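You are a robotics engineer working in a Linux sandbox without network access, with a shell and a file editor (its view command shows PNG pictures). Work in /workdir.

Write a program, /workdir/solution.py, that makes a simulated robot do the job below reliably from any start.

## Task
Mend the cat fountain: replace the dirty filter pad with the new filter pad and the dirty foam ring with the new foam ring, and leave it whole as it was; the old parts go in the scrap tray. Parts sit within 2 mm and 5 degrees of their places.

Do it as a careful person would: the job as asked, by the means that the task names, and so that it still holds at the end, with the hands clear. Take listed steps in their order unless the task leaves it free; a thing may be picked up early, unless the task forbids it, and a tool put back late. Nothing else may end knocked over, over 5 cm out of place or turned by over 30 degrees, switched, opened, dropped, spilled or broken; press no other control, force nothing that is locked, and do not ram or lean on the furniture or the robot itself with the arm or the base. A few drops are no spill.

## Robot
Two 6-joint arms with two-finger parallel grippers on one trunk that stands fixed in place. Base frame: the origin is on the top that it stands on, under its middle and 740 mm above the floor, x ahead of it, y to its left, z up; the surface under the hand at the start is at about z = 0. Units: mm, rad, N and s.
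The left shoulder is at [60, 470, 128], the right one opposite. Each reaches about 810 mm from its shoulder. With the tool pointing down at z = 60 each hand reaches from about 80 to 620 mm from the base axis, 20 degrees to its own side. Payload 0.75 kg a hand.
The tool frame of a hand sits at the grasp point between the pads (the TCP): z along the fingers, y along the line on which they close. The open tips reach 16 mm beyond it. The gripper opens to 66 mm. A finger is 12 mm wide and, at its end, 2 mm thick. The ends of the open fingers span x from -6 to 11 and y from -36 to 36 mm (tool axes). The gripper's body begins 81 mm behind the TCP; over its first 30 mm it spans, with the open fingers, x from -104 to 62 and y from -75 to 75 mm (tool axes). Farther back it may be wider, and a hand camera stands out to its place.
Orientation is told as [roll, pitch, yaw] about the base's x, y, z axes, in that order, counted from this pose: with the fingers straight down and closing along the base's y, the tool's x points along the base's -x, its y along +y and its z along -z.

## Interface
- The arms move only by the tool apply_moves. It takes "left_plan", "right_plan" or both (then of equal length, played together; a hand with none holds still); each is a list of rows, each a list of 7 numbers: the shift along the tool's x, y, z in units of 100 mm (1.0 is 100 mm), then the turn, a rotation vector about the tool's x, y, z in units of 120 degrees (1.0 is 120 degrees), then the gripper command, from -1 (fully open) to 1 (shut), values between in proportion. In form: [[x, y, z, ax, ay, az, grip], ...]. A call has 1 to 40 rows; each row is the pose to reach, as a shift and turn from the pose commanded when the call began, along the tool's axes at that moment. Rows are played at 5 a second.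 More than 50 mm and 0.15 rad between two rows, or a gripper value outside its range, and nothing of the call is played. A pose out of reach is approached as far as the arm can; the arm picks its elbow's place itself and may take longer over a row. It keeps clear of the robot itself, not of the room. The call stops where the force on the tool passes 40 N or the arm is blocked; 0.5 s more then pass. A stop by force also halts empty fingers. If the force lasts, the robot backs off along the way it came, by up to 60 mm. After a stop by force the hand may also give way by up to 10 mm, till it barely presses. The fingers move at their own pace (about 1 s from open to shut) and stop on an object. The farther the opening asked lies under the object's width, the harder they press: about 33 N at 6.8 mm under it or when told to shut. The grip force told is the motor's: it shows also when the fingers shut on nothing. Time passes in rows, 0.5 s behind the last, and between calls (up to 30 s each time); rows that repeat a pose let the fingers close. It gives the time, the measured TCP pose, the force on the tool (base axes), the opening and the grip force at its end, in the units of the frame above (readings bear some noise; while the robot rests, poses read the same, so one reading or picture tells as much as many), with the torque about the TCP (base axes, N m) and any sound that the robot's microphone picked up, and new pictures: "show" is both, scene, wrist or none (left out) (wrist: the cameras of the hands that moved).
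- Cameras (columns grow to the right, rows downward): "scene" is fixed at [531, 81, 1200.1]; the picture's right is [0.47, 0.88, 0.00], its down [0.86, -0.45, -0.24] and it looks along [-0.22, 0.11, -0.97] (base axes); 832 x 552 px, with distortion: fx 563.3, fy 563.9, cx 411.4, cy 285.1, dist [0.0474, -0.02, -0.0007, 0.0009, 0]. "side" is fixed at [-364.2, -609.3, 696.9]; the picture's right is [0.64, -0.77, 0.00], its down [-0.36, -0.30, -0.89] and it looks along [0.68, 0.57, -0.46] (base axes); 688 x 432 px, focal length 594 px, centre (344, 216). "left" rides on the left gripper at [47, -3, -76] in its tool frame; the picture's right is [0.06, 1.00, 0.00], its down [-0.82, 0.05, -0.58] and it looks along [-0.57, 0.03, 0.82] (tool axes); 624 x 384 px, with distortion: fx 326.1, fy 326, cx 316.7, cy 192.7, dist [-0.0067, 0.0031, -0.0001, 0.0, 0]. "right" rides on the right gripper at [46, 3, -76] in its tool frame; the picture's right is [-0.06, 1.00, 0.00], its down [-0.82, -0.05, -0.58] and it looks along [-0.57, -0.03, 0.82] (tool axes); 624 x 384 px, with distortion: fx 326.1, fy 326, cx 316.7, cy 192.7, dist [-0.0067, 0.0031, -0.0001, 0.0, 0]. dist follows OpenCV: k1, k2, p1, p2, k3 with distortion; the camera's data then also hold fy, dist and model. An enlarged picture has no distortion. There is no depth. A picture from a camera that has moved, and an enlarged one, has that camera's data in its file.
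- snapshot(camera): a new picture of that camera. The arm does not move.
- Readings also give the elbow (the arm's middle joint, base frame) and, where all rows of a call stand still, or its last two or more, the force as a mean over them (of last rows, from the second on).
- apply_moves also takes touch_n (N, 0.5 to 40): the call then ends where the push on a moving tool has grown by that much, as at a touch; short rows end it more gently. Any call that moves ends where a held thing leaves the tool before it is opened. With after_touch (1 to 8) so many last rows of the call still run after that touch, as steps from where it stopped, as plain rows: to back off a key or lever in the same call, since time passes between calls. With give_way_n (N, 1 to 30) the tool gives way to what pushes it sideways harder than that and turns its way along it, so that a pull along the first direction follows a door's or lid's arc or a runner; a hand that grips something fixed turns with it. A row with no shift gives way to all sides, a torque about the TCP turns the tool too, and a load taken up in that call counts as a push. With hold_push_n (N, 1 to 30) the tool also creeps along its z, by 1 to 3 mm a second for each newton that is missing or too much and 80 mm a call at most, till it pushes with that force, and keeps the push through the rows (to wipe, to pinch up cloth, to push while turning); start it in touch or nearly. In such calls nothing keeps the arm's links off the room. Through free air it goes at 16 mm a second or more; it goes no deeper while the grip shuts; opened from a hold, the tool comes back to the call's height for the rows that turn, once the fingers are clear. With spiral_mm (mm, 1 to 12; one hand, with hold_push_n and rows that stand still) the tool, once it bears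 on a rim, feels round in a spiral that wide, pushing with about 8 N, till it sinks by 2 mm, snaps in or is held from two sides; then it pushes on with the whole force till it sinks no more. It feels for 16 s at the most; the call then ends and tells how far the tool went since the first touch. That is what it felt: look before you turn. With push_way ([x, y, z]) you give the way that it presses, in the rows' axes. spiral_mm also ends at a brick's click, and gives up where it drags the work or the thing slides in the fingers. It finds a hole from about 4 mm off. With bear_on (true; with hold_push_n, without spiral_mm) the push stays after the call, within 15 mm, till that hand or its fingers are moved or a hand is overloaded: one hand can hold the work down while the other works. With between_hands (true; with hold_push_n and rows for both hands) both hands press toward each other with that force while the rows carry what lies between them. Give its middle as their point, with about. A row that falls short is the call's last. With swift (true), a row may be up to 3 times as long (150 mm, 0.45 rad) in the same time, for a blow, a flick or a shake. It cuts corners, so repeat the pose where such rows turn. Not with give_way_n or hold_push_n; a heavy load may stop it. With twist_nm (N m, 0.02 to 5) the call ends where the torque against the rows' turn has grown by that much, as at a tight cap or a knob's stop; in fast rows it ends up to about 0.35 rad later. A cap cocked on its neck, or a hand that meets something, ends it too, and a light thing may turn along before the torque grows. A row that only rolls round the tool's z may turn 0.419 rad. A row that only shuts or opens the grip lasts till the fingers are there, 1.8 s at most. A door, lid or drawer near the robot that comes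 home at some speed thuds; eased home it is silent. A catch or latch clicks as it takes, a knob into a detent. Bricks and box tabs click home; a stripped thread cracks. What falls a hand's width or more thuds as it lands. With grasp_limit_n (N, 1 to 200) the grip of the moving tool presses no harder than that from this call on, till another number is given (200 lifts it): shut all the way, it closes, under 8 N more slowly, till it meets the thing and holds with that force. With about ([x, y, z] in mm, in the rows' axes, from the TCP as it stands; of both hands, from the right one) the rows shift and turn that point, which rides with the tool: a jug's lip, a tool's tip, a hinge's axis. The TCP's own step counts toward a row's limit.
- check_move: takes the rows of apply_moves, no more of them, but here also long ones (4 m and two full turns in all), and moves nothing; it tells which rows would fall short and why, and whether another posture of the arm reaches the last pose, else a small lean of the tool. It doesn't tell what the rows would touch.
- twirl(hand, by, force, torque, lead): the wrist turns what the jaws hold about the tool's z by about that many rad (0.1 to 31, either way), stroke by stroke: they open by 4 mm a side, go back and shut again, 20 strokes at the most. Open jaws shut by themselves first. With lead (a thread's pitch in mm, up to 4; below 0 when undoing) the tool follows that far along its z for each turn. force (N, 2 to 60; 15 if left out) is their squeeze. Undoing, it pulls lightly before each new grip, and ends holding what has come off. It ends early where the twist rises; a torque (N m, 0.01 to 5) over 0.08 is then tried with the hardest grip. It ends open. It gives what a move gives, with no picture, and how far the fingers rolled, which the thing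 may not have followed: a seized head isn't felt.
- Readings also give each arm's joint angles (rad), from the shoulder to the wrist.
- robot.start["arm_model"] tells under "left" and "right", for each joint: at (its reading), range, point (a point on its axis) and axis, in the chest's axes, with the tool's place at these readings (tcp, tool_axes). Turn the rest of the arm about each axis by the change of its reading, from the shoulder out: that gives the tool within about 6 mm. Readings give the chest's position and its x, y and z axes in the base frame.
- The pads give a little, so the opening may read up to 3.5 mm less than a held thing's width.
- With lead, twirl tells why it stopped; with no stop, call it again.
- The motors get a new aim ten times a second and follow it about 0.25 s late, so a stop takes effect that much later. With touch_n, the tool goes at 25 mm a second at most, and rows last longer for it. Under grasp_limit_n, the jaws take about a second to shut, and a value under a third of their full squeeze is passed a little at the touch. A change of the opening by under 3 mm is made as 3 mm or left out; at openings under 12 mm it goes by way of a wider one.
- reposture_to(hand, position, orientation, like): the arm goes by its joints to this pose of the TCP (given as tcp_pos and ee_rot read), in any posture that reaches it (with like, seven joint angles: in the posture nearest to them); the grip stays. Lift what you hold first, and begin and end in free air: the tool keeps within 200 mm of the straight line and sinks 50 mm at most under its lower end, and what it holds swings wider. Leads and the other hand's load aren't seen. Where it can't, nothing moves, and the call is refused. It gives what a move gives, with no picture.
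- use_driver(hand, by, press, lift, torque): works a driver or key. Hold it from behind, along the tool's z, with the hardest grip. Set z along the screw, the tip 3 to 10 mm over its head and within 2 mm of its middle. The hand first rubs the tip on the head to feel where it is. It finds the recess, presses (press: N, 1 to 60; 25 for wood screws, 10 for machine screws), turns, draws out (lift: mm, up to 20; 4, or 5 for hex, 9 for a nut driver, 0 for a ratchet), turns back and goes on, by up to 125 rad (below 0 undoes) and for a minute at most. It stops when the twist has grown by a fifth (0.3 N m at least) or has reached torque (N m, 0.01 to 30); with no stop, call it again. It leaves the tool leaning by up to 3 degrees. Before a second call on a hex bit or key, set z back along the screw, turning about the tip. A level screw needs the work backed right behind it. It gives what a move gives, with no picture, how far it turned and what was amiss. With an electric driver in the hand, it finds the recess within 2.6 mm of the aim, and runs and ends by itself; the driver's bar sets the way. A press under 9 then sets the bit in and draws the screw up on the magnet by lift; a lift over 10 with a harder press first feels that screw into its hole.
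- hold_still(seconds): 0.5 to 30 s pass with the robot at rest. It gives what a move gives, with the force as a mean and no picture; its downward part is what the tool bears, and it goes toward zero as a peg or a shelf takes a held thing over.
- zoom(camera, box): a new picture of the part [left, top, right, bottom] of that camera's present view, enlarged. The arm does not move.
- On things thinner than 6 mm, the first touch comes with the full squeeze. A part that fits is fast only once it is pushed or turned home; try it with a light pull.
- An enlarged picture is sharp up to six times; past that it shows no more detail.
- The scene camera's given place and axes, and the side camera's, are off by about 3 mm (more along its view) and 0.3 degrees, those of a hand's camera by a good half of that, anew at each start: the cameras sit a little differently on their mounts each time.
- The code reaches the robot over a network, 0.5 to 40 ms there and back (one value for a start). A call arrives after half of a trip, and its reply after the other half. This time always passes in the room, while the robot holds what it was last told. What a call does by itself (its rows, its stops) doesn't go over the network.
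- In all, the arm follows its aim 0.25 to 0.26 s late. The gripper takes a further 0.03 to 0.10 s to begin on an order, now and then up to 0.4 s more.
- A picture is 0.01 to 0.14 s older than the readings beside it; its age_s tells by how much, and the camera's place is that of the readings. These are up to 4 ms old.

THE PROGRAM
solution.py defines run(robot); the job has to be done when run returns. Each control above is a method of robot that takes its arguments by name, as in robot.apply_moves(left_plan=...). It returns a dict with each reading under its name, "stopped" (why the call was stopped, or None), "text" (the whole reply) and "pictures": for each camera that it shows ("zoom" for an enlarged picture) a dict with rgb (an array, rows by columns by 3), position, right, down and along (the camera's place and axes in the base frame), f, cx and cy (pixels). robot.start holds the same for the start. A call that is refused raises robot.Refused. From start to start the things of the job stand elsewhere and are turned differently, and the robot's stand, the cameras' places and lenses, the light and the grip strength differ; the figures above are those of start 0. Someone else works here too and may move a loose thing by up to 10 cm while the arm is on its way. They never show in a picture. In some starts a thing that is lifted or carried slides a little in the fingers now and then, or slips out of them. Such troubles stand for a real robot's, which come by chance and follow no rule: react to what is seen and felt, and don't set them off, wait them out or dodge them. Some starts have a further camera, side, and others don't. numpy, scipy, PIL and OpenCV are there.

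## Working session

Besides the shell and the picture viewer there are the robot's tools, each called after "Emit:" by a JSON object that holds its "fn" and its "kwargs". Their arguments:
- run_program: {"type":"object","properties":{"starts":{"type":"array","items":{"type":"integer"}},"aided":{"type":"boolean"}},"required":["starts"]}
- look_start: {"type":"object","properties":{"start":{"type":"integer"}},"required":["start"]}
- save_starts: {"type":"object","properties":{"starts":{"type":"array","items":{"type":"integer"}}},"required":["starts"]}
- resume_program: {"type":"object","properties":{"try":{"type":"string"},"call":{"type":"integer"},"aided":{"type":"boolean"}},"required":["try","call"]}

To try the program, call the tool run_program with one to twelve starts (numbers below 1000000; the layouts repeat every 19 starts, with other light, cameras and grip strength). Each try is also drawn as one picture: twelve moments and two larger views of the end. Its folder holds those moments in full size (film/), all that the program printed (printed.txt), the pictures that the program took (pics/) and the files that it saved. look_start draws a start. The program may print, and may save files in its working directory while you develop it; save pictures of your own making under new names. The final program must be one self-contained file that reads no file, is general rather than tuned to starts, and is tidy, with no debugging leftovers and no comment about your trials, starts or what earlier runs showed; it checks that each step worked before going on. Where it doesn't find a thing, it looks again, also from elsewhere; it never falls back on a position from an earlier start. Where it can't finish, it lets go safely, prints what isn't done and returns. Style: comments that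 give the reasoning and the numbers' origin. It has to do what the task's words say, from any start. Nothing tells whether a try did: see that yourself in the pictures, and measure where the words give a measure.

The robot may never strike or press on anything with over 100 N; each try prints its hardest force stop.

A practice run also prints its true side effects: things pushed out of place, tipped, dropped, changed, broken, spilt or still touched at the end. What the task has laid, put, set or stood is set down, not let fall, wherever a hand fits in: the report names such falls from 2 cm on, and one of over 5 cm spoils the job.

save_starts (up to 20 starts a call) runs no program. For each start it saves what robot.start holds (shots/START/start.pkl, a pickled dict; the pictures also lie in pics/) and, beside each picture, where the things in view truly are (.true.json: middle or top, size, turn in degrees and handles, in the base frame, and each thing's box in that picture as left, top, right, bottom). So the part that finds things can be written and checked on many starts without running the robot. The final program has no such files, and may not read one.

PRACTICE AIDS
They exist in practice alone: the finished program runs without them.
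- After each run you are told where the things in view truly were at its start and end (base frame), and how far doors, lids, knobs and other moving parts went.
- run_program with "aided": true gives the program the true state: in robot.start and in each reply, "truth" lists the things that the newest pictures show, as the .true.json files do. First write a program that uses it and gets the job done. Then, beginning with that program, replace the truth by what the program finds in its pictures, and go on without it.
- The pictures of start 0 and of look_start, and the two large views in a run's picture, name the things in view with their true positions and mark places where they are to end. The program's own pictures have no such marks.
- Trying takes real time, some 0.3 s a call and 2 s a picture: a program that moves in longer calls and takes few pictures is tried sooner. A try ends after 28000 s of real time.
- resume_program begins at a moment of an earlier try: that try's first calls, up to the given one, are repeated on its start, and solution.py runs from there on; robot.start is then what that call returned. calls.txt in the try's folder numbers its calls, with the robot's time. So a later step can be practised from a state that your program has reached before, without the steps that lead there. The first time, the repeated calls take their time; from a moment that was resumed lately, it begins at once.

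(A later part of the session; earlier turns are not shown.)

```bash
cd /workdir && ls && wc -l src/*.py && cat build.sh && ls runs | tail -20
```

```text
build.sh
dev
pics
runs
shots
solution.py
src
start0
  158 src/10_geometry.py
  309 src/30_vision.py
  143 src/35_parts.py
  352 src/40_arm.py
  124 src/50_table.py
  304 src/55_world.py
  539 src/60_job.py
 1929 total
#!/bin/sh
# build.sh [final | experiment-file]
cd /workdir
if [ "$1" = final ]; then cat src/*.py > solution.py; else cat src/*.py dev/hooks.py $1 > solution.py; fi
python3 -c "import ast;ast.parse(open('solution.py').read())"; wc -l solution.py
038_start30
038_start31
038_start32
038_start33
038_start34
038_start35
039_start30
039_start31
039_start32
039_start33
039_start34
039_start35
040_start20
040_start21
040_start22
040_start23
040_start24
040_start25
040_start26
040_start27
```

```bash
cd /workdir && cat src/10_geometry.py src/30_vision.py
```

```text
import contextlib
import itertools
import math

import cv2
import numpy as np
from scipy.spatial.transform import Rotation

DEG = math.pi / 180
UP = np.array([0.0, 0.0, 1.0])
TOOL_DOWN = np.diag([-1.0, 1.0, -1.0])      # the tool's axes at roll = pitch = yaw = 0


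class Setback(Exception):
    """A step did not work out; it is worth looking again and trying anew."""


class NoWay(Setback):
    """The arm cannot get to any of the poses in question."""


class DeadEnd(Exception):
    """The job cannot go on."""


# ---------------------------------------------------------------- geometry

def turn(vector):
    return cv2.Rodrigues(np.asarray(vector, float))[0]


def turn_vector(matrix):
    return Rotation.from_matrix(matrix).as_rotvec()


def turn_about(axis, angle):
    """The turn about x, y or z (0, 1, 2); an array of angles gives an array of turns."""
    matrix = np.zeros(np.shape(angle) + (3, 3))
    a, b = (axis + 1) % 3, (axis + 2) % 3
    matrix[..., axis, axis] = 1
    matrix[..., a, a] = matrix[..., b, b] = np.cos(angle)
    matrix[..., b, a] = np.sin(angle)
    matrix[..., a, b] = -np.sin(angle)
    return matrix


def turn_x(angle):
    return turn_about(0, angle)


def turn_y(angle):
    return turn_about(1, angle)


def turn_z(angle):
    return turn_about(2, angle)


def turn_between(a, b):
    """The smallest turn that takes the unit vector a to b."""
    axis = np.cross(a, b)
    size = norm(axis)
    if size < 1e-9:
        return np.eye(3) if a @ b > 0 else turn_x(math.pi)
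    return turn(axis / size * math.atan2(size, a @ b))


def norm(vector):
    return float(np.linalg.norm(vector))


def wrap(angle, period=2 * math.pi):
    return (angle + period / 2) % period - period / 2


def heading(angle):
    return np.array([math.cos(angle), math.sin(angle), 0.0])


def circle(radius, z, count):
    """Points and tangents of a circle round the z axis."""
    angles = (np.arange(count) + 0.5) * 2 * math.pi / count
    cos, sin = np.cos(angles), np.sin(angles)
    return (np.column_stack([radius * cos, radius * sin, np.full(count, float(z))]),
            np.column_stack([-sin, cos, np.zeros(count)]))


def segment(a, b, count):
    """Points and tangents of the straight edge from a to b."""
    a, b = np.array(a, float), np.array(b, float)
    return a + np.outer((np.arange(count) + 0.5) / count, b - a), np.tile((b - a) / norm(b - a), (count, 1))


def joined(edges):
    return tuple(np.concatenate(column) for column in zip(*edges))


def repeated(edge, times):
    """An edge and its copies, evenly spread round the z axis."""
    turns = turn_z(np.arange(times) * 2 * math.pi / times)
    return joined([(edge[0] @ R.T, edge[1] @ R.T) for R in turns])


class Pose:
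    """A place p and axes R (columns). A part's frame sits in the middle of its foot, with z up its axis."""

    def __init__(self, p=(0, 0, 0), R=None):
        self.p = np.array(p, float)
        self.R = np.eye(3) if R is None else np.array(R, float)

    def __mul__(self, other):
        return Pose(self.p + self.R @ other.p, self.R @ other.R)

    def inverse(self):
        return Pose(-self.R.T @ self.p, self.R.T)

    def carry(self, points):
        return np.asarray(points) @ self.R.T + self.p

    def moved(self, shift):
        return Pose(self.p + shift, self.R)

    def raised(self, height):
        return Pose(self.p + height * UP, self.R)

    def spun(self, angle):
        return Pose(self.p, self.R @ turn_z(angle))

    def at(self, height):
        """The point of the z axis at this height."""
        return self.p + height * self.R[:, 2]

    @property
    def tilt(self):
        return math.acos(np.clip(self.R[2, 2], -1, 1))

    @property
    def yaw(self):
        level = turn_between(self.R[:, 2], UP) @ self.R
        return math.atan2(level[1, 0], level[0, 0])


def standing(xy, z=0.0, yaw=0.0):
    return Pose([xy[0], xy[1], z], turn_z(yaw))


def between(a, b, t):
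    return Pose(a.p + t * (b.p - a.p), turn(t * turn_vector(b.R @ a.R.T)) @ a.R)


def way_length(a, b):
    """From one pose to another; a radian of turn counts as 250 mm."""
    return max(norm(b.p - a.p), 250 * norm(turn_vector(b.R @ a.R.T)))


def apart(a, b):
    """The distance of two points seen from above."""
    return math.hypot(a[0] - b[0], a[1] - b[1])


# ---------------------------------------------------------------- pictures

EDGE_FLOOR = 1.2        # the least step in tone per pixel that counts as an edge; grain stays below it


class View:
    """A picture with its camera. The camera's frame: x to the right, y down, z along the view."""

    def __init__(self, picture):
        self.rgb = np.ascontiguousarray(picture["rgb"], dtype=np.uint8)
        self.height, self.width = self.rgb.shape[:2]
        axes = np.column_stack([picture["right"], picture["down"], picture["along"]])
        self.camera = Pose(picture["position"], Rotation.from_matrix(axes).as_matrix())
        self.focal = np.array([picture["f"], picture.get("fy") or picture["f"]], float)
        self.centre = np.array([picture["cx"], picture["cy"]], float) - 0.5     # arrays count from pixel middles
        dist = picture.get("dist")
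        self.dist = np.zeros(5) if dist is None else np.array(dist, float)
        self.hidden = np.zeros((self.height, self.width), np.uint8)     # where the fingers are
        self.joints = None                                              # a hand's picture: the arm's angles
        # The square root evens out the contrast between dim and bright pictures and patches.
        tone = np.sqrt(self.rgb.astype(np.float32) + 8)
        self.tone = cv2.GaussianBlur(tone * (100 / tone.mean()), (0, 0), 0.8)
        self._edge_maps = None

    def project(self, points):
        local = (np.asarray(points, float) - self.camera.p) @ self.camera.R
        depth = np.maximum(local[..., 2], 1.0)
        x, y = np.clip(local[..., 0] / depth, -1.5, 1.5), np.clip(local[..., 1] / depth, -1.5, 1.5)
        k1, k2, p1, p2, k3 = self.dist
        rr = x * x + y * y
        gain = 1 + rr * (k1 + rr * (k2 + rr * k3))
        bent = np.stack([x * gain + 2 * p1 * x * y + p2 * (rr + 2 * x * x),
                         y * gain + p1 * (rr + 2 * y * y) + 2 * p2 * x * y], -1)
        return self.centre + self.focal * bent

    def ray(self, pixel):
        """The unit vector through this pixel."""
        bent = ((np.asarray(pixel, float) - self.centre) / self.focal).reshape(1, 1, 2)
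        way = self.camera.R @ np.append(cv2.undistortPoints(bent, np.eye(3), self.dist), 1)
        return way / norm(way)

    def scale(self, point):
        """Pixels per mm at this point."""
        return self.focal[0] / max(norm(point - self.camera.p), 1.0)

    def shows(self, pixels, margin=2):
        u, v = pixels[..., 0], pixels[..., 1]
        inside = (u > margin) & (u < self.width - 1 - margin) & (v > margin) & (v < self.height - 1 - margin)
        column = np.clip(u, 0, self.width - 1).astype(int)
        row = np.clip(v, 0, self.height - 1).astype(int)
        return inside & (self.hidden[row, column] == 0)

    @staticmethod
    def sample(image, pixels):
        grid = np.asarray(pixels, np.float32).reshape(-1, pixels.shape[-2], 2)
        values = cv2.remap(image, grid, None, cv2.INTER_LINEAR, borderMode=cv2.BORDER_REPLICATE)
        return values.reshape(pixels.shape[:-1] + image.shape[2:])

    def edge_maps(self):
        """For 8 directions: near 1 beside an edge that runs across it, near 0 on a plain surface."""
        if self._edge_maps is None:
            dx = cv2.Sobel(self.tone, cv2.CV_32F, 1, 0, scale=1 / 8)
            dy = cv2.Sobel(self.tone, cv2.CV_32F, 0, 1, scale=1 / 8)
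            xx, xy, yy = (dx * dx).sum(2), (dx * dy).sum(2), (dy * dy).sum(2)
            power = xx + yy
            knee = max(6 * float(np.median(power)), 2.0)        # most of a picture is plain: the median is grain
            maps = []
            for angle in np.arange(8) * math.pi / 4:
                aligned = ((xx - yy) * math.cos(angle) + 2 * xy * math.sin(angle)) / (power + 1e-6)
                strength = np.maximum(aligned, 0) ** 2 * power / (power + knee)
                strength[self.hidden > 0] = 0
                maps.append(cv2.GaussianBlur(strength.astype(np.float32), (0, 0), 1.2))
            self._edge_maps = np.stack(maps)
        return self._edge_maps


class Shape:
    """A turned body. outline: its section as (radius, height) corners. circles: the edges that show well, as
    (radius, height), or as (radius, height, rounding) for the outer (+) or inner (-) contour of a rounded lip.
    walls: (radius, from, to) of cylinders whose flanks show. marks: further edges as (points, tangents), which
    come round again after a turn by period, and lie lower by thickness when seen from below."""

    def __init__(self, outline=(), circles=(), walls=(), marks=None, period=None, thickness=0.0):
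        self.outline = list(outline)
        self.faces = list(zip(self.outline, self.outline[1:] + self.outline[:1]))
        self.circles, self.walls, self.marks, self.period = list(circles), list(walls), marks, period
        self.thickness = thickness
        self.radius = max((r for r, _ in outline), default=0)
        self.height = max((z for _, z in outline), default=0)
        self.skin = np.concatenate([np.zeros((0, 3))] + [         # points all over it, 4 mm apart
            circle(r, z, math.ceil(r * math.pi / 2) + 1)[0] for a, b in self.faces
            for r, z in np.linspace(a, b, math.ceil(math.dist(a, b) / 4), endpoint=False)])

    def edges(self, eye):
        """Points and tangents of the edges as seen from eye (all in the shape's frame)."""
        edges = [] if self.marks is None else [(self.marks[0] - (eye[2] < 0) * self.thickness * UP, self.marks[1])]
        for radius, z, *rounding in self.circles:
            points, tangents = circle(radius, z, int(np.clip(3 * radius, 24, 150)))
            if rounding:
                across = np.cross(tangents, eye - points)
                points += rounding[0] * across / np.linalg.norm(across, axis=1, keepdims=True)
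            edges.append((points, tangents))
        aside = math.hypot(eye[0], eye[1])
        for radius, low, high in self.walls:
            if aside > 1.5 * radius:
                for side in (1, -1):
                    flank = (radius + 0.02) * heading(math.atan2(eye[1], eye[0]) + side * math.acos(radius / aside))
                    edges.append(segment(flank + low * UP, flank + high * UP, int((high - low) / 2)))
        return joined(edges)

    def hides(self, points, eye):
        """Which points have this body between them and the eye (all in the shape's frame)."""
        way = eye - points
        way = way / np.linalg.norm(way, axis=1, keepdims=True)
        hidden = np.zeros(len(points), bool)
        pp, pw, ww = [(a[:, :2] * b[:, :2]).sum(1) for a, b in ((points, points), (points, way), (way, way))]
        with np.errstate(all="ignore"):
            for (r0, z0), (r1, z1) in self.faces:       # t > 0.8 mm: an edge is not hidden by its own faces
                if z0 == z1:
                    t = (z0 - points[:, 2]) / way[:, 2]
                    radius = np.sqrt(pp + 2 * t * pw + t * t * ww)
                    hidden |= (t > 0.8) & (radius > min(r0, r1)) & (radius < max(r0, r1))
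                elif r0 or r1:
                    slope = (r1 - r0) / (z1 - z0)
                    radius, growth = r0 + slope * (points[:, 2] - z0), slope * way[:, 2]
                    a, b, c = ww - growth ** 2, pw - radius * growth, pp - radius ** 2
                    root = np.sqrt(b * b - a * c)
                    for t in ((-b - root) / a, (-b + root) / a):
                        z = points[:, 2] + t * way[:, 2]
                        hidden |= (t > 0.8) & (z > min(z0, z1)) & (z < max(z0, z1))
        return hidden


class Squeezed(Shape):
    """A soft body, pressed along its y axis to this part of its width."""

    def __init__(self, shape, part):
        super().__init__(shape.outline, shape.circles, shape.walls)
        self.scale = np.array([1, part, 1])

    def edges(self, eye):
        points, tangents = super().edges(eye / self.scale)
        return points * self.scale, tangents * self.scale

    def hides(self, points, eye):
        return super().hides(points / self.scale, eye / self.scale)


class Sighting:
    """A fitted pose. count: how many edge points were found; share: their part of those in view. weight: the
    inverse covariance of (shift, turn) about the pose, in base axes."""

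    def __init__(self, pose, share=0.0, count=0, weight=None):
        self.pose, self.share, self.count, self.weight = pose, share, count, weight

    @property
    def merit(self):
        return self.share ** 2 * self.count


class Model:
    """What is looked for: a rigid group of (shape, pose in the group), and the (shape, pose) that may hide it."""

    def __init__(self, bodies, others=()):
        self.bodies, self.others = list(bodies), list(others)
        self.period = max(shape.period or 0 for shape, _ in self.bodies)
        self.middle = float(np.mean([place.p[2] + shape.height / 2 for shape, place in self.bodies]))

    def visible_edges(self, view, pose):
        edges = []
        for shape, place in self.bodies:
            points, tangents = shape.edges((pose * place).inverse().carry(view.camera.p))
            edges.append((place.carry(points), tangents @ place.R.T))
        points, tangents = joined(edges)
        keep = view.shows(view.project(pose.carry(points)))
        for shape, place in [(shape, pose * place) for shape, place in self.bodies] + self.others:
            back = place.inverse()
            keep[keep] = ~shape.hides(back.carry(pose.carry(points[keep])), back.carry(view.camera.p))
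        return points[keep], tangents[keep]


def pixels_and_normals(view, pose, points, tangents):
    pixels = view.project(pose.carry(points))
    along = view.project(pose.carry(points + 0.1 * tangents)) - pixels
    along /= np.linalg.norm(along, axis=-1, keepdims=True) + 1e-9
    return pixels, np.stack([along[..., 1], -along[..., 0]], -1)


def edge_score(view, pixels, normals):
    """How well the picture's edges lie along each set of pixels (the last but one axis), 0 to 1."""
    kind = np.round(np.arctan2(normals[..., 1], normals[..., 0]) / (math.pi / 8)).astype(int) % 8
    column = np.clip(np.round(pixels[..., 0]), 0, view.width - 1).astype(int)
    row = np.clip(np.round(pixels[..., 1]), 0, view.height - 1).astype(int)
    return view.edge_maps()[kind, row, column].mean(-1)


def edge_candidates(view, pixels, normals, reach):
    """Along each normal: the offsets of the picture's edges and their strengths (0 where there is none)."""
    steps = np.arange(-reach - 1, reach + 1.01, 0.5)
    line = pixels[:, None] + steps[None, :, None] * normals[:, None]
    profile = view.sample(view.tone, line)
    slope = np.linalg.norm(profile[:, 2:] - profile[:, :-2], axis=2)
    before, middle, after = slope[:, :-2], slope[:, 1:-1], slope[:, 2:]
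    offsets = steps[2:-2] + 0.25 * np.clip((before - after) / (before - 2 * middle + after - 1e-6), -1, 1)
    peak = (middle > before) & (middle >= after) & (middle > EDGE_FLOOR) & view.shows(line[:, 2:-2], 1)
    return offsets, np.where(peak, middle, 0)


def spread(across, height, tilt, yaw=10):
    """How far off a guess may be: standard deviations in mm and degrees."""
    return np.array([across, across, height, tilt * DEG, tilt * DEG, yaw * DEG])


def fit(view, model, guess, doubt, blur=4.0):
    """Pulls the model's edges onto the picture's, from a guess that is up to blur pixels off."""
    pose, prior = guess, np.diag(1 / doubt ** 2)
    widths = [blur]
    while widths[-1] > 0.8:
        widths.append(max(widths[-1] * 0.6, 0.8))
    for width in widths + [0.8]:
        points, tangents = model.visible_edges(view, pose)
        if len(points) < 20:
            return Sighting(guess)
        start, normals = pixels_and_normals(view, pose, points, tangents)
        offsets, strengths = edge_candidates(view, start, normals, math.ceil(2.5 * width) + 1)
        rows = np.arange(len(points))
        for _ in range(4):
            world = pose.carry(points)
            pixels = view.project(world)
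            gaps = offsets - ((pixels - start) * normals).sum(1)[:, None]
            best = (np.sqrt(strengths) * np.exp(-0.5 * (gaps / width) ** 2)).argmax(1)
            gap, strength = gaps[rows, best], strengths[rows, best]
            # The errors of neighbouring points go together, so each counts as if it were 2 pixels wide.
            trust = strength / (strength + 2 * EDGE_FLOOR) / (1 + (gap / width) ** 2) ** 2 / 2 ** 2
            slide = np.column_stack([((view.project(world + 0.01 * axis) - pixels) * normals).sum(1) / 0.01
                                     for axis in np.eye(3)])
            jacobian = np.hstack([slide, np.cross(world - pose.p, slide)])
            weight = (jacobian.T * trust) @ jacobian
            away = np.r_[pose.p - guess.p, turn_vector(pose.R @ guess.R.T)]
            step = np.linalg.solve(weight + prior, (jacobian.T * trust) @ gap - prior @ away)
            pose = Pose(pose.p + step[:3], turn(step[3:]) @ pose.R)
    if not model.period:        # nothing shows a round body's turn
        pose = Pose(pose.p, turn_between(guess.R[:, 2], pose.R[:, 2]) @ guess.R)
    found = (strength > 0) & (np.abs(gap) < 0.9)
    return Sighting(pose, float(found.mean()), int(found.sum()), weight)


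def fused(sightings, guess, doubt):
    """The pose that agrees best with all these sightings of it."""
    weight, pull = np.diag(1 / doubt ** 2), np.zeros(6)
    for seen in sightings:
        weight = weight + seen.weight
        pull = pull + seen.weight @ np.r_[seen.pose.p - guess.p, turn_vector(seen.pose.R @ guess.R.T)]
    step = np.linalg.solve(weight, pull)
    return Pose(guess.p + step[:3], turn(step[3:]) @ guess.R)


def best_spin(view, model, pose):
    """The turn about the model's own axis at which its marks lie best on the picture's edges."""
    points, tangents = model.visible_edges(view, pose)
    if not model.period or len(points) < 20:
        return pose
    poses = [pose.spun(angle) for angle in np.linspace(-0.5, 0.5, 31) * model.period]
    return max(poses, key=lambda spun: edge_score(view, *pixels_and_normals(view, spun, points, tangents)))


def slid(view, model, pose, reach, keep):
    """Slides the model's image by up to reach mm. Gives the best few (score, ray to its middle)."""
    points, tangents = model.visible_edges(view, pose)
    if len(points) < 20:
        return []
    thin = max(1, len(points) // 150)
    pixels, normals = pixels_and_normals(view, pose, points[::thin], tangents[::thin])
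    middle = pose.at(model.middle)
    span = reach * view.scale(middle)
    line = np.linspace(-span, span, 2 * int(np.clip(span / 1.5, 1, 40)) + 1)
    shifts = np.stack(np.meshgrid(line, line), -1)
    scores = edge_score(view, pixels + shifts[:, :, None], normals).astype(np.float32)
    scores *= min(1, len(points) / 60)                  # a few points fit anywhere
    peaks = scores >= cv2.dilate(scores, np.ones((5, 5), np.uint8))
    best = sorted(zip(scores[peaks].tolist(), shifts[peaks].tolist()), reverse=True)[:keep]
    return [(score, view.ray(view.project(middle) + shift)) for score, shift in best]


def search(view, model, guess, doubt, reach, depths=(0,), spins=1, tries=3):
    """Looks within reach mm of the guess, at these depths along the view and so many turns about its axis."""
    toward = guess.at(model.middle) - view.camera.p
    distance, toward = norm(toward), toward / norm(toward)
    found = []
    for depth, spin in itertools.product(depths, np.arange(spins if model.period else 1) / spins):
        pose = guess.moved(depth * toward).spun(wrap(spin, 1) * model.period)
        for score, ray in slid(view, model, pose, reach, tries):
            found.append((score, pose, ray, distance + depth))
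    best = Sighting(guess)
    for _, pose, ray, distance in sorted(found, key=lambda item: -item[0])[:tries]:
        starts = [pose.moved((ray - toward) * distance)]
        if doubt[3] > 3 * DEG:                          # the image may as well be off because the camera is askew
            swing = turn_between(toward, ray)
            starts.append(Pose(view.camera.p + swing @ (pose.p - view.camera.p), swing @ pose.R))
        for start in starts:
            best = max(best, fit(view, model, start, doubt), key=lambda seen: seen.merit)
    # Edges that run side by side, like those of a rim, can hold a fit one edge off: shake it along the view.
    for nudge in (0, 0.03, -0.03, 0.06, -0.06):
        if best.count and (nudge == 0 or best.share < 0.9):
            pose = best.pose.moved(np.clip(nudge * distance, -doubt[2], doubt[2]) * toward)
            best = max(best, fit(view, model, best_spin(view, model, pose), doubt, 2.5), key=lambda seen: seen.merit)
    return best
```

```bash
cd /workdir && cat src/35_parts.py src/40_arm.py
```

```text
# ---------------------------------------------------------------- the things of the job
# All sizes are in mm and were measured by fitting these shapes to pictures from many sides.

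TUBE_TOP = 138.0        # everything is threaded on the pump's riser tube, whose top is chamfered

BOWL = Shape([(0, 0), (76, 0), (84.7, 79), (83.7, 79.7), (80.7, 79.7), (79.7, 79), (79.5, 64), (74, 64), (70, 6),
              (15, 6), (15, 41.7), (6, 41.7), (6, 134), (4.3, TUBE_TOP), (0, TUBE_TOP)],
             [(83.7, 78.7, 1.3), (80.7, 78.7, -1.3), (73.9, 64), (6, 41.7), (4.3, TUBE_TOP)], [(6, 41.7, 134)])
RING = Shape([(16.3, 0), (25.5, 0), (25.5, 26), (16.3, 26)],
             [(25.5, 0), (25.5, 26), (16.3, 26), (16.3, 0)], [(25.5, 0, 26)])
CAGE = Shape([(27, 0), (29.8, 0), (29.8, 37.2), (12, 37.2), (12, 50.6), (7, 50.6), (7, 35), (27, 35)],
             [(29.8, 0), (29.8, 37.2), (12, 37.2), (12, 50.6), (7, 50.6)], [(29.8, 0, 37.2), (12, 37.2, 50.6)])
DOME = Shape([(78, 0), (78, 6), (85, 6), (85, 8), (20, 30.5), (14, 30.5), (14, 48), (7, 48), (7, 28)],
             [(85, 8), (20, 30.5), (14, 48), (7, 48)], [(14, 30.5, 48)])


def holder_shape():
    """White on white shows badly, so the three rings of holes in its floor do much of the work."""
    rim, along = circle(2, 3, 6)
    holes = [repeated((rim + [radius, 0, 0], along), count) for radius, count in ((28, 12), (44.3, 24), (60.7, 24))]
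    return Shape([(7, 0), (77.4, 0), (77.4, 9.2), (74.3, 9.2), (74.3, 3), (13.5, 3), (13.5, 32.3), (12, 34), (7, 34)],
                 [(77.4, 0), (77.4, 9.2), (74.3, 9.2), (13.5, 32.3), (7, 34)], [(13.5, 3, 32.3)],
                 joined(holes), 30 * DEG)


def pad_shape(spoke, rim):
    """Half a spoke's width and the rim's inner radius as they show: against white, their flanks add to them."""
    sides = joined([segment((24, y, 7.5), (63, y, 7.5), 10) for y in (spoke, -spoke)])
    return Shape([(14.3, 0), (69, 0), (69, 7.5), (rim, 7.5), (rim, 7), (20.9, 7), (20.9, 20.5), (14.3, 20.5)],
                 [(69, 0), (69, 7.5), (rim, 7.5), (20.9, 7), (20.9, 20.5), (14.3, 20.5)], (),
                 repeated(sides, 6), 60 * DEG)


def flower_shape():
    """Six petals of radius 12.7, 14.3 from the axis, round a knob; the notches between them lie on the y axis."""
    points, tangents = circle(12.7, 27, 48)
    free = points[:, 0] > 12.7 * math.cos(60 * DEG)
    return Shape([(0, 0), (11.5, 0), (11.5, 18), (23, 22), (23, 26.5), (9, 22.4), (9, 29.8), (0, 33)],
                 [(9, 29.8), (9, 22.4), (11.5, 0), (6.5, 0)], [(11.5, 0, 18)],
                 repeated((points[free] + [14.3, 0, 0], tangents[free]), 6), 60 * DEG, thickness=5.5)


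def tray_shape():
    """The straight stretches of its rim, 250 by 170 and 30 high, with x along it; its corners are rounded."""
    shape = Shape(marks=repeated(joined([segment((-100, 85, 30), (100, 85, 30), 50),
                                         segment((125, -60, 30), (125, 60, 30), 30)]), 2))
    shape.period = math.pi
    x, y = np.mgrid[-125:126:2.5, -85:86:2.5].reshape(2, -1)
    shape.skin = np.column_stack([x, y, np.where((np.abs(x) > 121) | (np.abs(y) > 81), 30, 0)])
    shape.radius, shape.height = 125, 30
    return shape


TRAY_HALF, TRAY_FLOOR = np.array([125.0, 85.0]), 4.0
FIRM = 15.0             # N: a grip that holds the steel dome well and spares the plastic parts

_labels = itertools.count()


class Thing:
    """pose: where it was last seen. label: names that stay in one place, for the arms' calibration. roughness: how
    far off its fitted pose may be because its shape is not known exactly."""

    def __init__(self, name, shape, roughness=spread(0.15, 0.3, 0.1)):
        self.name, self.shape, self.roughness = name, shape, roughness
        self.pose, self.label = None, None
        self.blends_in = False      # in this light it has passed for the table, as the pale bowl may
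        self.touched()

    def touched(self):
        self.label = next(_labels)

    def looks_right(self, view, pose):
        return True

    def turned_like(self, pose, earlier):
        """Its marks tell its turn only within their period; the rest is known from how it was moved."""
        change, period = earlier.yaw - pose.yaw, self.shape.period
        return pose.spun(period * round(change / period) if period else change)


class Part(Thing):
    """seat: the height of its foot in the fountain.
    hold: the height at which it is gripped and its width there. foot_hold: the same for a part that may land on its
        head. notched: it is gripped across its y axis.
    gates: heights of its foot at which it enters a close fit on the way down.
    patch: (radius, height) of a surface that tells by its colour whether it is a dirty one.
    lean, leeway: of the hand that takes it in or out. force: of the grip, in N.
    empty: fingers that come closer than this hold at most what runs through the part."""

    def __init__(self, name, shape, seat, hold, gates, foot_hold=None, notched=False, patch=None, dirty=False,
                 lean=0.0, leeway=15 * DEG, force=FIRM, empty=15):
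        super().__init__(name, shape)
        self.seat, self.gates, self.patch, self.dirty = seat, gates, patch, dirty
        self.hold, self.foot_hold, self.notched = hold, foot_hold, notched
        self.pinch, self.width = hold
        self.lean, self.leeway, self.force, self.empty = lean, leeway, force, empty
        self.home_yaw = None        # its turn in the fountain at the start
        self.lost_at = None         # its last known pose, until it is found again

    def falls(self):
        """The tilts at which it may lie after a fall, in groups, the likely ones first (degrees)."""
        return [(0,), (12, 24, 36), (55, 72, 90)] + ([(180,), (110, 135, 160)] if self.foot_hold else [])

    def on_its_head(self):
        return bool(self.foot_hold) and self.pose.tilt > 110 * DEG

    def grasp(self, yaw, lean):
        """The pose of a hand that grips the part where it lies; lean counts from the part's own axis."""
        axes = turn_between(UP, self.pose.R[:, 2] * (-1 if self.on_its_head() else 1)) @ hand_axes(yaw, lean)
        return Pose(self.pose.at(self.pinch) - axes @ PINCH, axes)

    def goes_in(self, grip):
        """Whether a hand that holds it so stays clear of the tube and the bowl down to the seat."""
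        axis, slide = grip.R[:, 2], grip.at(self.pinch) - PINCH
        return abs(lean_of(grip) - self.lean) < self.leeway and slide @ axis < 6 and norm(np.cross(slide, axis)) < 5

    def looks_right(self, view, pose):
        """Old and new parts differ in colour alone: (R - B) / (R + B) is about 0.2 on the old ones' brown and -0.4 on
        the new ones' blue."""
        if self.patch is None:
            return True
        pixels = view.project(pose.carry(circle(*self.patch, 40)[0]))
        pixels = pixels[view.shows(pixels)]
        if len(pixels) < 5:
            return True
        red, _, blue = view.sample(view.rgb, pixels).astype(float).T
        return (np.median((red - blue) / (red + blue + 1)) > -0.1) == self.dirty


def ring_part(name, dirty):
    # The tube stands 95 mm above the ring and would hit the body of an upright hand, 81 mm behind the TCP. Leaning by
    # 26 degrees lets it pass on the far side while the camera clears the bowl's rim, down to 5 mm below this pinch.
    # Foam gives by about 2.5 mm a newton, and the new ring has to stay round enough to go over the pump's neck.
    return Part(name, RING, 17, (23, 51), (TUBE_TOP, 42), patch=(21, 26), dirty=dirty, lean=26 * DEG, leeway=4 * DEG,
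                force=FIRM if dirty else 1.0)


def pad_part(name, dirty):
    shape = pad_shape(1.25, 66) if dirty else pad_shape(1.7, 65.4)
    return Part(name, shape, 67.5, (17.5, 42), (TUBE_TOP, 98), patch=(17.6, 20.5), dirty=dirty, empty=33)


# ---------------------------------------------------------------- the arms
# Link sizes and ranges are those of robot.start["arm_model"], written as one chain that serves both arms:
# base about z, shoulder and elbow about y, wrist about x, y and x.

UPPER_ARM = np.array([59.55, 0.0, 300.0])
FOREARM, WRIST = 300.0, 199.7
WRIST_TO_TOOL = np.array([[0.0, 0, 1], [0, 1, 0], [-1, 0, 0]])
LOWEST = np.array([-2.95, -1.75, -1.2, -2.9, 0.15, -2.9])       # the ranges, less a margin; the elbow never quite
HIGHEST = np.array([2.95, 1.17, 1.48, 2.9, 2.14, 2.9])          # straightens, and the wrist stays bent
FULL_OPENING = 66.0
PINCH = np.array([2.5, 0.0, 8.0])       # the middle of the fingertips' flat faces, in the tool's frame

# A finger, with y counted from its gripping face: the hulls of its blade and its carriage, and three edges near its tip.
FINGER_HULLS = [[(-2.5, 0, 16), (8, 0, 16), (8, 4.5, 16), (-2.5, 4.5, 16), (19, 5, -33), (19, 24, -33), (-27, 6, -58),
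                 (-27, 26, -58), (19, 6, -58), (19, 26, -58)],
                list(itertools.product((-27, 27), (13, 42), (-50, -62))) + [(19, 10, -35), (19, 24, -35)]]
FINGER_EDGES = [((-2, 0.2, 15), (-14, 3.4, -20), 20), ((-1, 0.15, 16), (7, 0.15, 16), 6),
                ((7.85, 4.5, 15.3), (15.15, 18, -19), 20)]


def on_both_fingers(points, opening):
    points = np.array(points, float) + [0, opening / 2, 0]
    return points, points * [1, -1, 1]


def chain(q):
    """The tool's place (from the shoulder) and axes at the angles q; q may be an array of postures."""
    upper = turn_z(q[..., 0]) @ turn_y(q[..., 1])
    fore = upper @ turn_y(q[..., 2])
    hand = fore @ turn_x(q[..., 3]) @ turn_y(q[..., 4]) @ turn_x(q[..., 5])
    return upper @ UPPER_ARM + FOREARM * fore[..., 0] + WRIST * hand[..., 0], hand @ WRIST_TO_TOOL


def unchain(pose):
    """The angles that put the tool at this pose (from the shoulder), elbow up. Too far a pose gives a straight arm."""
    wrist = pose.at(-WRIST)
    upper, span = norm(UPPER_ARM), norm(wrist)
    lift = math.atan2(wrist[2], math.hypot(wrist[0], wrist[1]))
    at_shoulder = math.acos(np.clip((upper ** 2 + span ** 2 - FOREARM ** 2) / (2 * upper * span), -1, 1))
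    at_wrist = math.acos(np.clip((FOREARM ** 2 + span ** 2 - upper ** 2) / (2 * FOREARM * span), -1, 1))
    base, fore = math.atan2(wrist[1], wrist[0]), at_wrist - lift
    shoulder = math.atan2(UPPER_ARM[2], UPPER_ARM[0]) - lift - at_shoulder
    rest = (turn_z(base) @ turn_y(fore)).T @ pose.R @ WRIST_TO_TOOL.T
    return np.array([base, shoulder, fore - shoulder, math.atan2(rest[1, 0], -rest[2, 0]),
                     math.acos(np.clip(rest[0, 0], -1, 1)), math.atan2(rest[0, 1], rest[0, 2])])


def hand_axes(yaw, lean=0.0):
    """The fingers point down, and by lean toward yaw; the camera is then on the near side."""
    return turn_z(yaw) @ turn_y(-lean) @ TOOL_DOWN


def lean_of(grip):
    """How far the hand leans while the part that it holds so is upright."""
    return math.atan2(-grip.R[0, 2], -grip.R[2, 2])


class Calibration:
    """The hand truly lies several degrees from where it is read. Errors in the joints' zeros and in the seats of the
    base and the tool explain that to about 0.3 mm. They are solved from all that the hand's camera has seen: each
    thing stands upright at a known height, and stays in one place as long as it bears the same label."""

    DOUBT = np.r_[np.array([2, 1, 1, 4, 4, 3]) * DEG, 6, 6, 4, 0.6 * DEG, 0.6 * DEG, 3, 3, 4, [0.4 * DEG] * 3]
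    MISFIT = 30         # a true sighting adds about 5 to the sum of squares

    def __init__(self, shoulder):
        self.shoulder = shoulder
        self.errors = np.zeros(len(self.DOUBT))
        self.records = []       # (joints, the thing's pose in the tool's frame, whitening, label, height)
        self.anchors = {}       # label: its place as known beforehand; that ties the arm's frame to the scene's
        self.places = {}        # label: solved place
        self.cost = 0.0

    def frames(self, errors):
        return (Pose(self.shoulder + errors[6:9], turn([errors[9], errors[10], 0])),
                Pose(errors[11:14], turn(errors[14:])))

    def tool(self, q):
        base, seat = self.frames(self.errors)
        return base * Pose(*chain(q + self.errors[:6])) * seat

    def joints(self, tool):
        base, seat = self.frames(self.errors)
        return unchain(base.inverse() * tool * seat.inverse()) - self.errors[:6]

    def add(self, q, seen, thing, height):
        """Takes the sighting in, unless it contradicts the earlier ones. Tells whether it did."""
        doubt = np.linalg.inv(seen.weight + np.diag(1 / spread(100, 100, 50, 50) ** 2)) + np.diag(thing.roughness ** 2)
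        whitening = np.linalg.cholesky(np.linalg.inv(doubt[:5, :5])).T
        record = (q, self.tool(q).inverse() * seen.pose, whitening, thing.label, height)
        self.anchors.setdefault(thing.label, thing.pose.p[:2])
        attempts = [(self.records, self.places, self.cost)]
        if 0 < len(self.records) < 3:           # so few may be the ones at fault: then start afresh
            attempts.append(([], {}, 0.0))
        for records, places, cost in attempts:
            solved = self.solve(records + [record], {thing.label: seen.pose.p[:2], **places})
            if solved[2] < cost + self.MISFIT:
                self.records = records + [record]
                self.errors, self.places, self.cost = solved
                return True
        return False

    def solve(self, records, places):
        q, poses, whitening, labels, heights = zip(*records)
        q, whitening = np.array(q), np.array(whitening)
        names = list(places)
        which = np.array([names.index(label) for label in labels])
        anchors = np.array([self.anchors[name] for name in names])
        feet, axes = np.array([pose.p for pose in poses]), np.array([pose.R[:, 2] for pose in poses])
        count = len(self.DOUBT)

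        def misfits(unknowns):
            errors, spots = unknowns[:count] * self.DOUBT, unknowns[count:].reshape(-1, 2)
            base, seat = self.frames(errors)
            p, R = chain(q + errors[:6])
            foot = base.carry(p + np.einsum("nij,nj->ni", R, seat.carry(feet)))
            axis = np.einsum("nij,nj->ni", R, axes @ seat.R.T) @ base.R.T
            off = np.column_stack([foot[:, :2] - spots[which], foot[:, 2] - heights, -axis[:, 1], axis[:, 0]])
            # The scene camera is good to 4 mm. Its pull levels off, as the thing may have been moved since.
            pull = (spots - anchors) / 4
            pull /= np.sqrt(1 + (pull ** 2).sum(1, keepdims=True) / 12)
            return np.concatenate([np.einsum("nij,nj->ni", whitening, off).ravel(), unknowns[:count], pull.ravel()])

        unknowns = np.r_[self.errors / self.DOUBT, np.ravel(list(places.values()))]
        for _ in range(6):
            now = misfits(unknowns)
            slopes = np.column_stack([(misfits(unknowns + 1e-4 * unit) - now) / 1e-4
                                      for unit in np.eye(len(unknowns))])
            step = np.linalg.solve(slopes.T @ slopes + 1e-4 * np.eye(len(unknowns)), -slopes.T @ now)
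            unknowns += step
            if np.abs(step).max() < 0.02:
                break
        spots = unknowns[count:].reshape(-1, 2)
        return unknowns[:count] * self.DOUBT, dict(zip(names, spots)), float((misfits(unknowns) ** 2).sum())


class Link:
    """The robot, with its latest readings."""

    def __init__(self, robot):
        self.robot, self.readings = robot, robot.start

    def call(self, control, **arguments):
        try:
            reply = getattr(self.robot, control)(**arguments)
        except self.robot.Refused as refusal:
            raise Setback(f"{control} was refused: {refusal}") from refusal
        if "left_tcp_pos" in reply:
            self.readings = reply
        return reply


def eased(length, stride):
    """Fractions of a way, one for each row: a brisk start and a slow arrival, since a joint that comes in fast
    overshoots into its friction band."""
    marks, left = [], length
    while left > 0.3:
        left -= min(stride, 4 + 1.5 * (length - left), 0.7 + 0.4 * left)
        marks.append(1 - max(left, 0) / length)
    return marks[:-1] + [1.0]


class Arm:
    """Moves the true hand. Friction leaves each joint short of its command by an angle that depends on the way it
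    turns, so each command leads by that angle, which is learnt from the moves through free air."""

    BAND = np.array([0.15, 0.9, 0.3, 0.1, 0.2, 0.12]) * DEG     # typical half widths of the friction bands
    SAG = np.array([0.0, -0.5, -0.3, 0.0, 0.0, 0.0]) * DEG      # and their typical middles
    STILL = np.array([0.02, 0.08, 0.04, 0.04, 0.04, 0.1]) * DEG     # not worth moving for: 0.5 mm at the most

    def __init__(self, link, side):
        self.link, self.side = link, side
        start = link.robot.start
        self.shoulder = np.round(np.add(start["chest position"], start["arm_model"][side]["point"][1]))
        self.calibration = Calibration(self.shoulder)
        self.lead = {1: self.SAG + self.BAND, -1: self.SAG - self.BAND}
        self.aim = self.joints()            # the posture that is commanded
        self.opening = FULL_OPENING
        self.held, self.grip = None, None   # the part in the fingers and its pose in the tool's frame
        self.mount = self.read_pose().inverse() * View(start["pictures"][side]).camera     # in the tool's frame

    def reading(self, name):
        return np.array(self.link.readings[f"{self.side}_{name}"], float)

    def read_pose(self):
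        return Pose(self.reading("tcp_pos"), Rotation.from_euler("xyz", self.reading("ee_rot")).as_matrix() @ TOOL_DOWN)

    def joints(self):
        return unchain(self.read_pose().moved(-self.shoulder))

    def pose(self):
        return self.calibration.tool(self.joints())

    def has_measured(self, thing):
        return thing.label in self.calibration.places

    def bearing(self, point):
        return math.atan2(point[1] - self.shoulder[1], point[0] - self.shoulder[0])

    def reaches(self, pose):
        q = self.calibration.joints(pose)
        # With the wrist nearer than 110 mm to the base's axis, the hand comes too close to its own arm.
        return bool(np.all((q > LOWEST) & (q < HIGHEST))) and apart(pose.at(-WRIST), self.shoulder) > 110

    def take_command(self, aim):
        """Rows count from the commanded pose, which is not reported and creeps away from their sum. This call names
        it outright."""
        pose = Pose(*chain(aim)).moved(self.shoulder)
        self.link.call("reposture_to", hand=self.side, position=pose.p.tolist(),
                       orientation=Rotation.from_matrix(pose.R @ TOOL_DOWN).as_euler("xyz").tolist(),
                       like=self.reading("joint angles").tolist())
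        self.aim = aim

    def plan(self, commands):
        """These postures as rows, in the form of a call's arguments."""
        origin, rows, last = Pose(*chain(self.aim)).inverse(), [], np.zeros(3)
        for q in commands:
            step = origin * Pose(*chain(q))
            vector = turn_vector(step.R)
            if norm(vector - last) > math.pi:       # past half a turn: go on the same way round
                vector -= 2 * math.pi * vector / norm(vector)
            rows.append(np.r_[step.p / 100, vector / (120 * DEG), 1 - 2 * self.opening / FULL_OPENING].tolist())
            last = vector
        return {f"{self.side}_plan": rows}

    def can_follow(self, poses):
        """Only the robot knows how near it lets an arm come to its body."""
        reply = self.link.call("check_move", **self.plan([self.calibration.joints(pose) for pose in poses]))
        return "fall short" not in reply["text"]

    def play(self, commands, **options):
        """Sends postures in calls of 40 rows, none longer than the robot allows. Gives the reason if it stopped."""
        rows = []
        for last, q in zip([self.aim] + commands, commands):
            count = int(way_length(Pose(*chain(last)), Pose(*chain(q))) / 35) + 1
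            rows.extend(np.linspace(last, q, count + 1)[1:])
        for first in range(0, len(rows), 40):
            batch = rows[first:first + 40]
            stopped = self.link.call("apply_moves", **self.plan(batch), **options)["stopped"]
            self.aim = self.joints() if stopped else batch[-1]
            if stopped:
                return stopped
        return None

    def follow(self, poses, trust):
        """Leads the hand through these poses, one a row. trust: the part of a miss that is laid to friction."""
        farthest = self.joints()
        lead = np.clip(self.aim - farthest, self.lead[-1], self.lead[1])
        way, commands = np.zeros(6), []
        for pose in poses:
            q = self.calibration.joints(pose)
            gone = q - farthest
            moving = (np.abs(gone) > self.STILL) | (gone * way > 0)
            way[moving], farthest[moving] = np.sign(gone[moving]), q[moving]
            lead = np.select([way > 0, way < 0], [self.lead[1], self.lead[-1]], lead)
            commands.append(q + lead)
        stopped = self.play(commands + commands[-1:])
        if stopped:
            raise Setback(f"the {self.side} arm was stopped: {stopped}")
        self.learn(way, trust * np.clip(q - self.joints(), -self.BAND - 0.2 * DEG, self.BAND + 0.2 * DEG))

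    def learn(self, way, short):
        """Part of a miss is laid to the band's width and part to its middle, which the other way shares."""
        for sign in (1, -1):
            self.lead[sign] = self.lead[sign] + np.select([way == sign, way == -sign], [1, 0.4]) * short
        middle = (self.lead[1] + self.lead[-1]) / 2
        half = np.clip((self.lead[1] - self.lead[-1]) / 2, 0.2 * self.BAND, 2.5 * self.BAND)
        self.lead = {1: middle + half, -1: middle - half}

    def along(self, corners, stride=20.0, trust=0.6):
        """From where the hand is by way of these poses, at up to stride mm a row."""
        corners = [self.pose()] + corners
        marks = np.cumsum([0] + [way_length(a, b) + 1e-6 for a, b in zip(corners, corners[1:])])
        poses = []
        for part in np.interp(np.array(eased(marks[-1], stride)) * marks[-1], marks, range(len(corners))):
            leg = min(int(part), len(corners) - 2)
            poses.append(between(corners[leg], corners[leg + 1], part - leg))
        self.follow(poses, trust)

    def line(self, goal, stride=20.0, trust=0.6):
        self.along([goal], stride, trust)

    def settle(self, goal, point=PINCH, across=0.6, height=1.5):
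        """Corrects until this point of the tool's frame is that near to where the goal has it."""
        for _ in range(6):
            off = self.pose().carry(point) - goal.carry(point)
            if norm(off[:2]) < across and abs(off[2]) < height:
                return
            self.line(goal)

    def set_fingers(self, opening, force=FIRM):
        """Gives the opening that the fingers come to."""
        self.opening = float(np.clip(opening, 0, FULL_OPENING))
        self.play([self.aim] * 2, grasp_limit_n=force)
        return float(self.reading("width"))

    def picture(self):
        return View(self.link.call("snapshot", camera=self.side)["pictures"][self.side])

    def look(self):
        """A picture from the hand, with the camera where it truly is and the fingers masked out."""
        view = self.picture()
        view.joints = self.joints()
        for hull in FINGER_HULLS:
            for corners in on_both_fingers(hull, self.reading("width")):
                local = self.mount.inverse().carry(corners)
                pixels = view.centre + view.focal * local[:, :2] / local[:, 2:]
                cv2.fillConvexPoly(view.hidden, cv2.convexHull(np.round(pixels).astype(np.int32)), 1)
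        view.hidden = cv2.dilate(view.hidden, np.ones((7, 7), np.uint8))
        return self.placed(view)

    def placed(self, view):
        view.camera = self.calibration.tool(view.joints) * self.mount
        return view

    def find_fingers(self):
        """The camera sits up to 4 mm off on its mount. The open fingers in its picture tell how."""
        view = self.picture()
        view.camera = self.mount
        edges = [segment(a, b, count) for *ends, count in FINGER_EDGES for a, b in on_both_fingers(ends, FULL_OPENING)]
        seen = search(view, Model([(Shape(marks=joined(edges)), Pose())]), Pose(), spread(3, 3, 0.2, 0.2), 5,
                      depths=(-4, -2, 0, 2, 4))
        if seen.share > 0.7:
            self.mount = seen.pose.inverse() * self.mount

    def skin(self, opening):
        """Points all over the hand and what it holds, in the tool's frame, for keeping clear of things."""
        blade = [(x, y, z) for z in np.linspace(16, -58, 9) for x in np.linspace(-2.5, 8, 3) + np.array([-0.34, 0, 0.22])
                 * (16 - z) for y in (0, 4.5 + 0.4 * (16 - z))]
        carriage = list(itertools.product((-27, 0, 27), (13, 28, 42), (-50,)))
        body = itertools.product(np.linspace(-104, 62, 12), np.linspace(-75, 75, 11), (-81, -111))
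        camera = itertools.product((47, 58, 70), (-15, 0, 15), (-74, -98))
        points = [*on_both_fingers(blade + carriage, opening), list(body), list(camera)]
        if self.held:
            points.append(self.grip.carry(self.held.shape.skin[::5]))
        return np.concatenate(points)

    def arc(self, start, goal, pull):
        """A way round the shoulder, drawn in by pull mm at its middle, as a function of 0 to 1."""
        ends = []
        for pose in (start, goal):
            bearing, yaw = self.bearing(pose.p), Pose(R=pose.R @ TOOL_DOWN).yaw
            slant = turn_vector(turn_z(-yaw) @ pose.R @ TOOL_DOWN)
            ends.append(np.r_[bearing, apart(pose.p, self.shoulder), pose.p[2], bearing + wrap(yaw - bearing), slant])

        def pose_at(t):
            bearing, radius, z, yaw, *slant = ends[0] + t * (ends[1] - ends[0])
            place = self.shoulder + (radius - pull * math.sin(math.pi * t)) * heading(bearing)
            return Pose([place[0], place[1], z], turn_z(yaw) @ turn(slant) @ TOOL_DOWN)
        return pose_at
```

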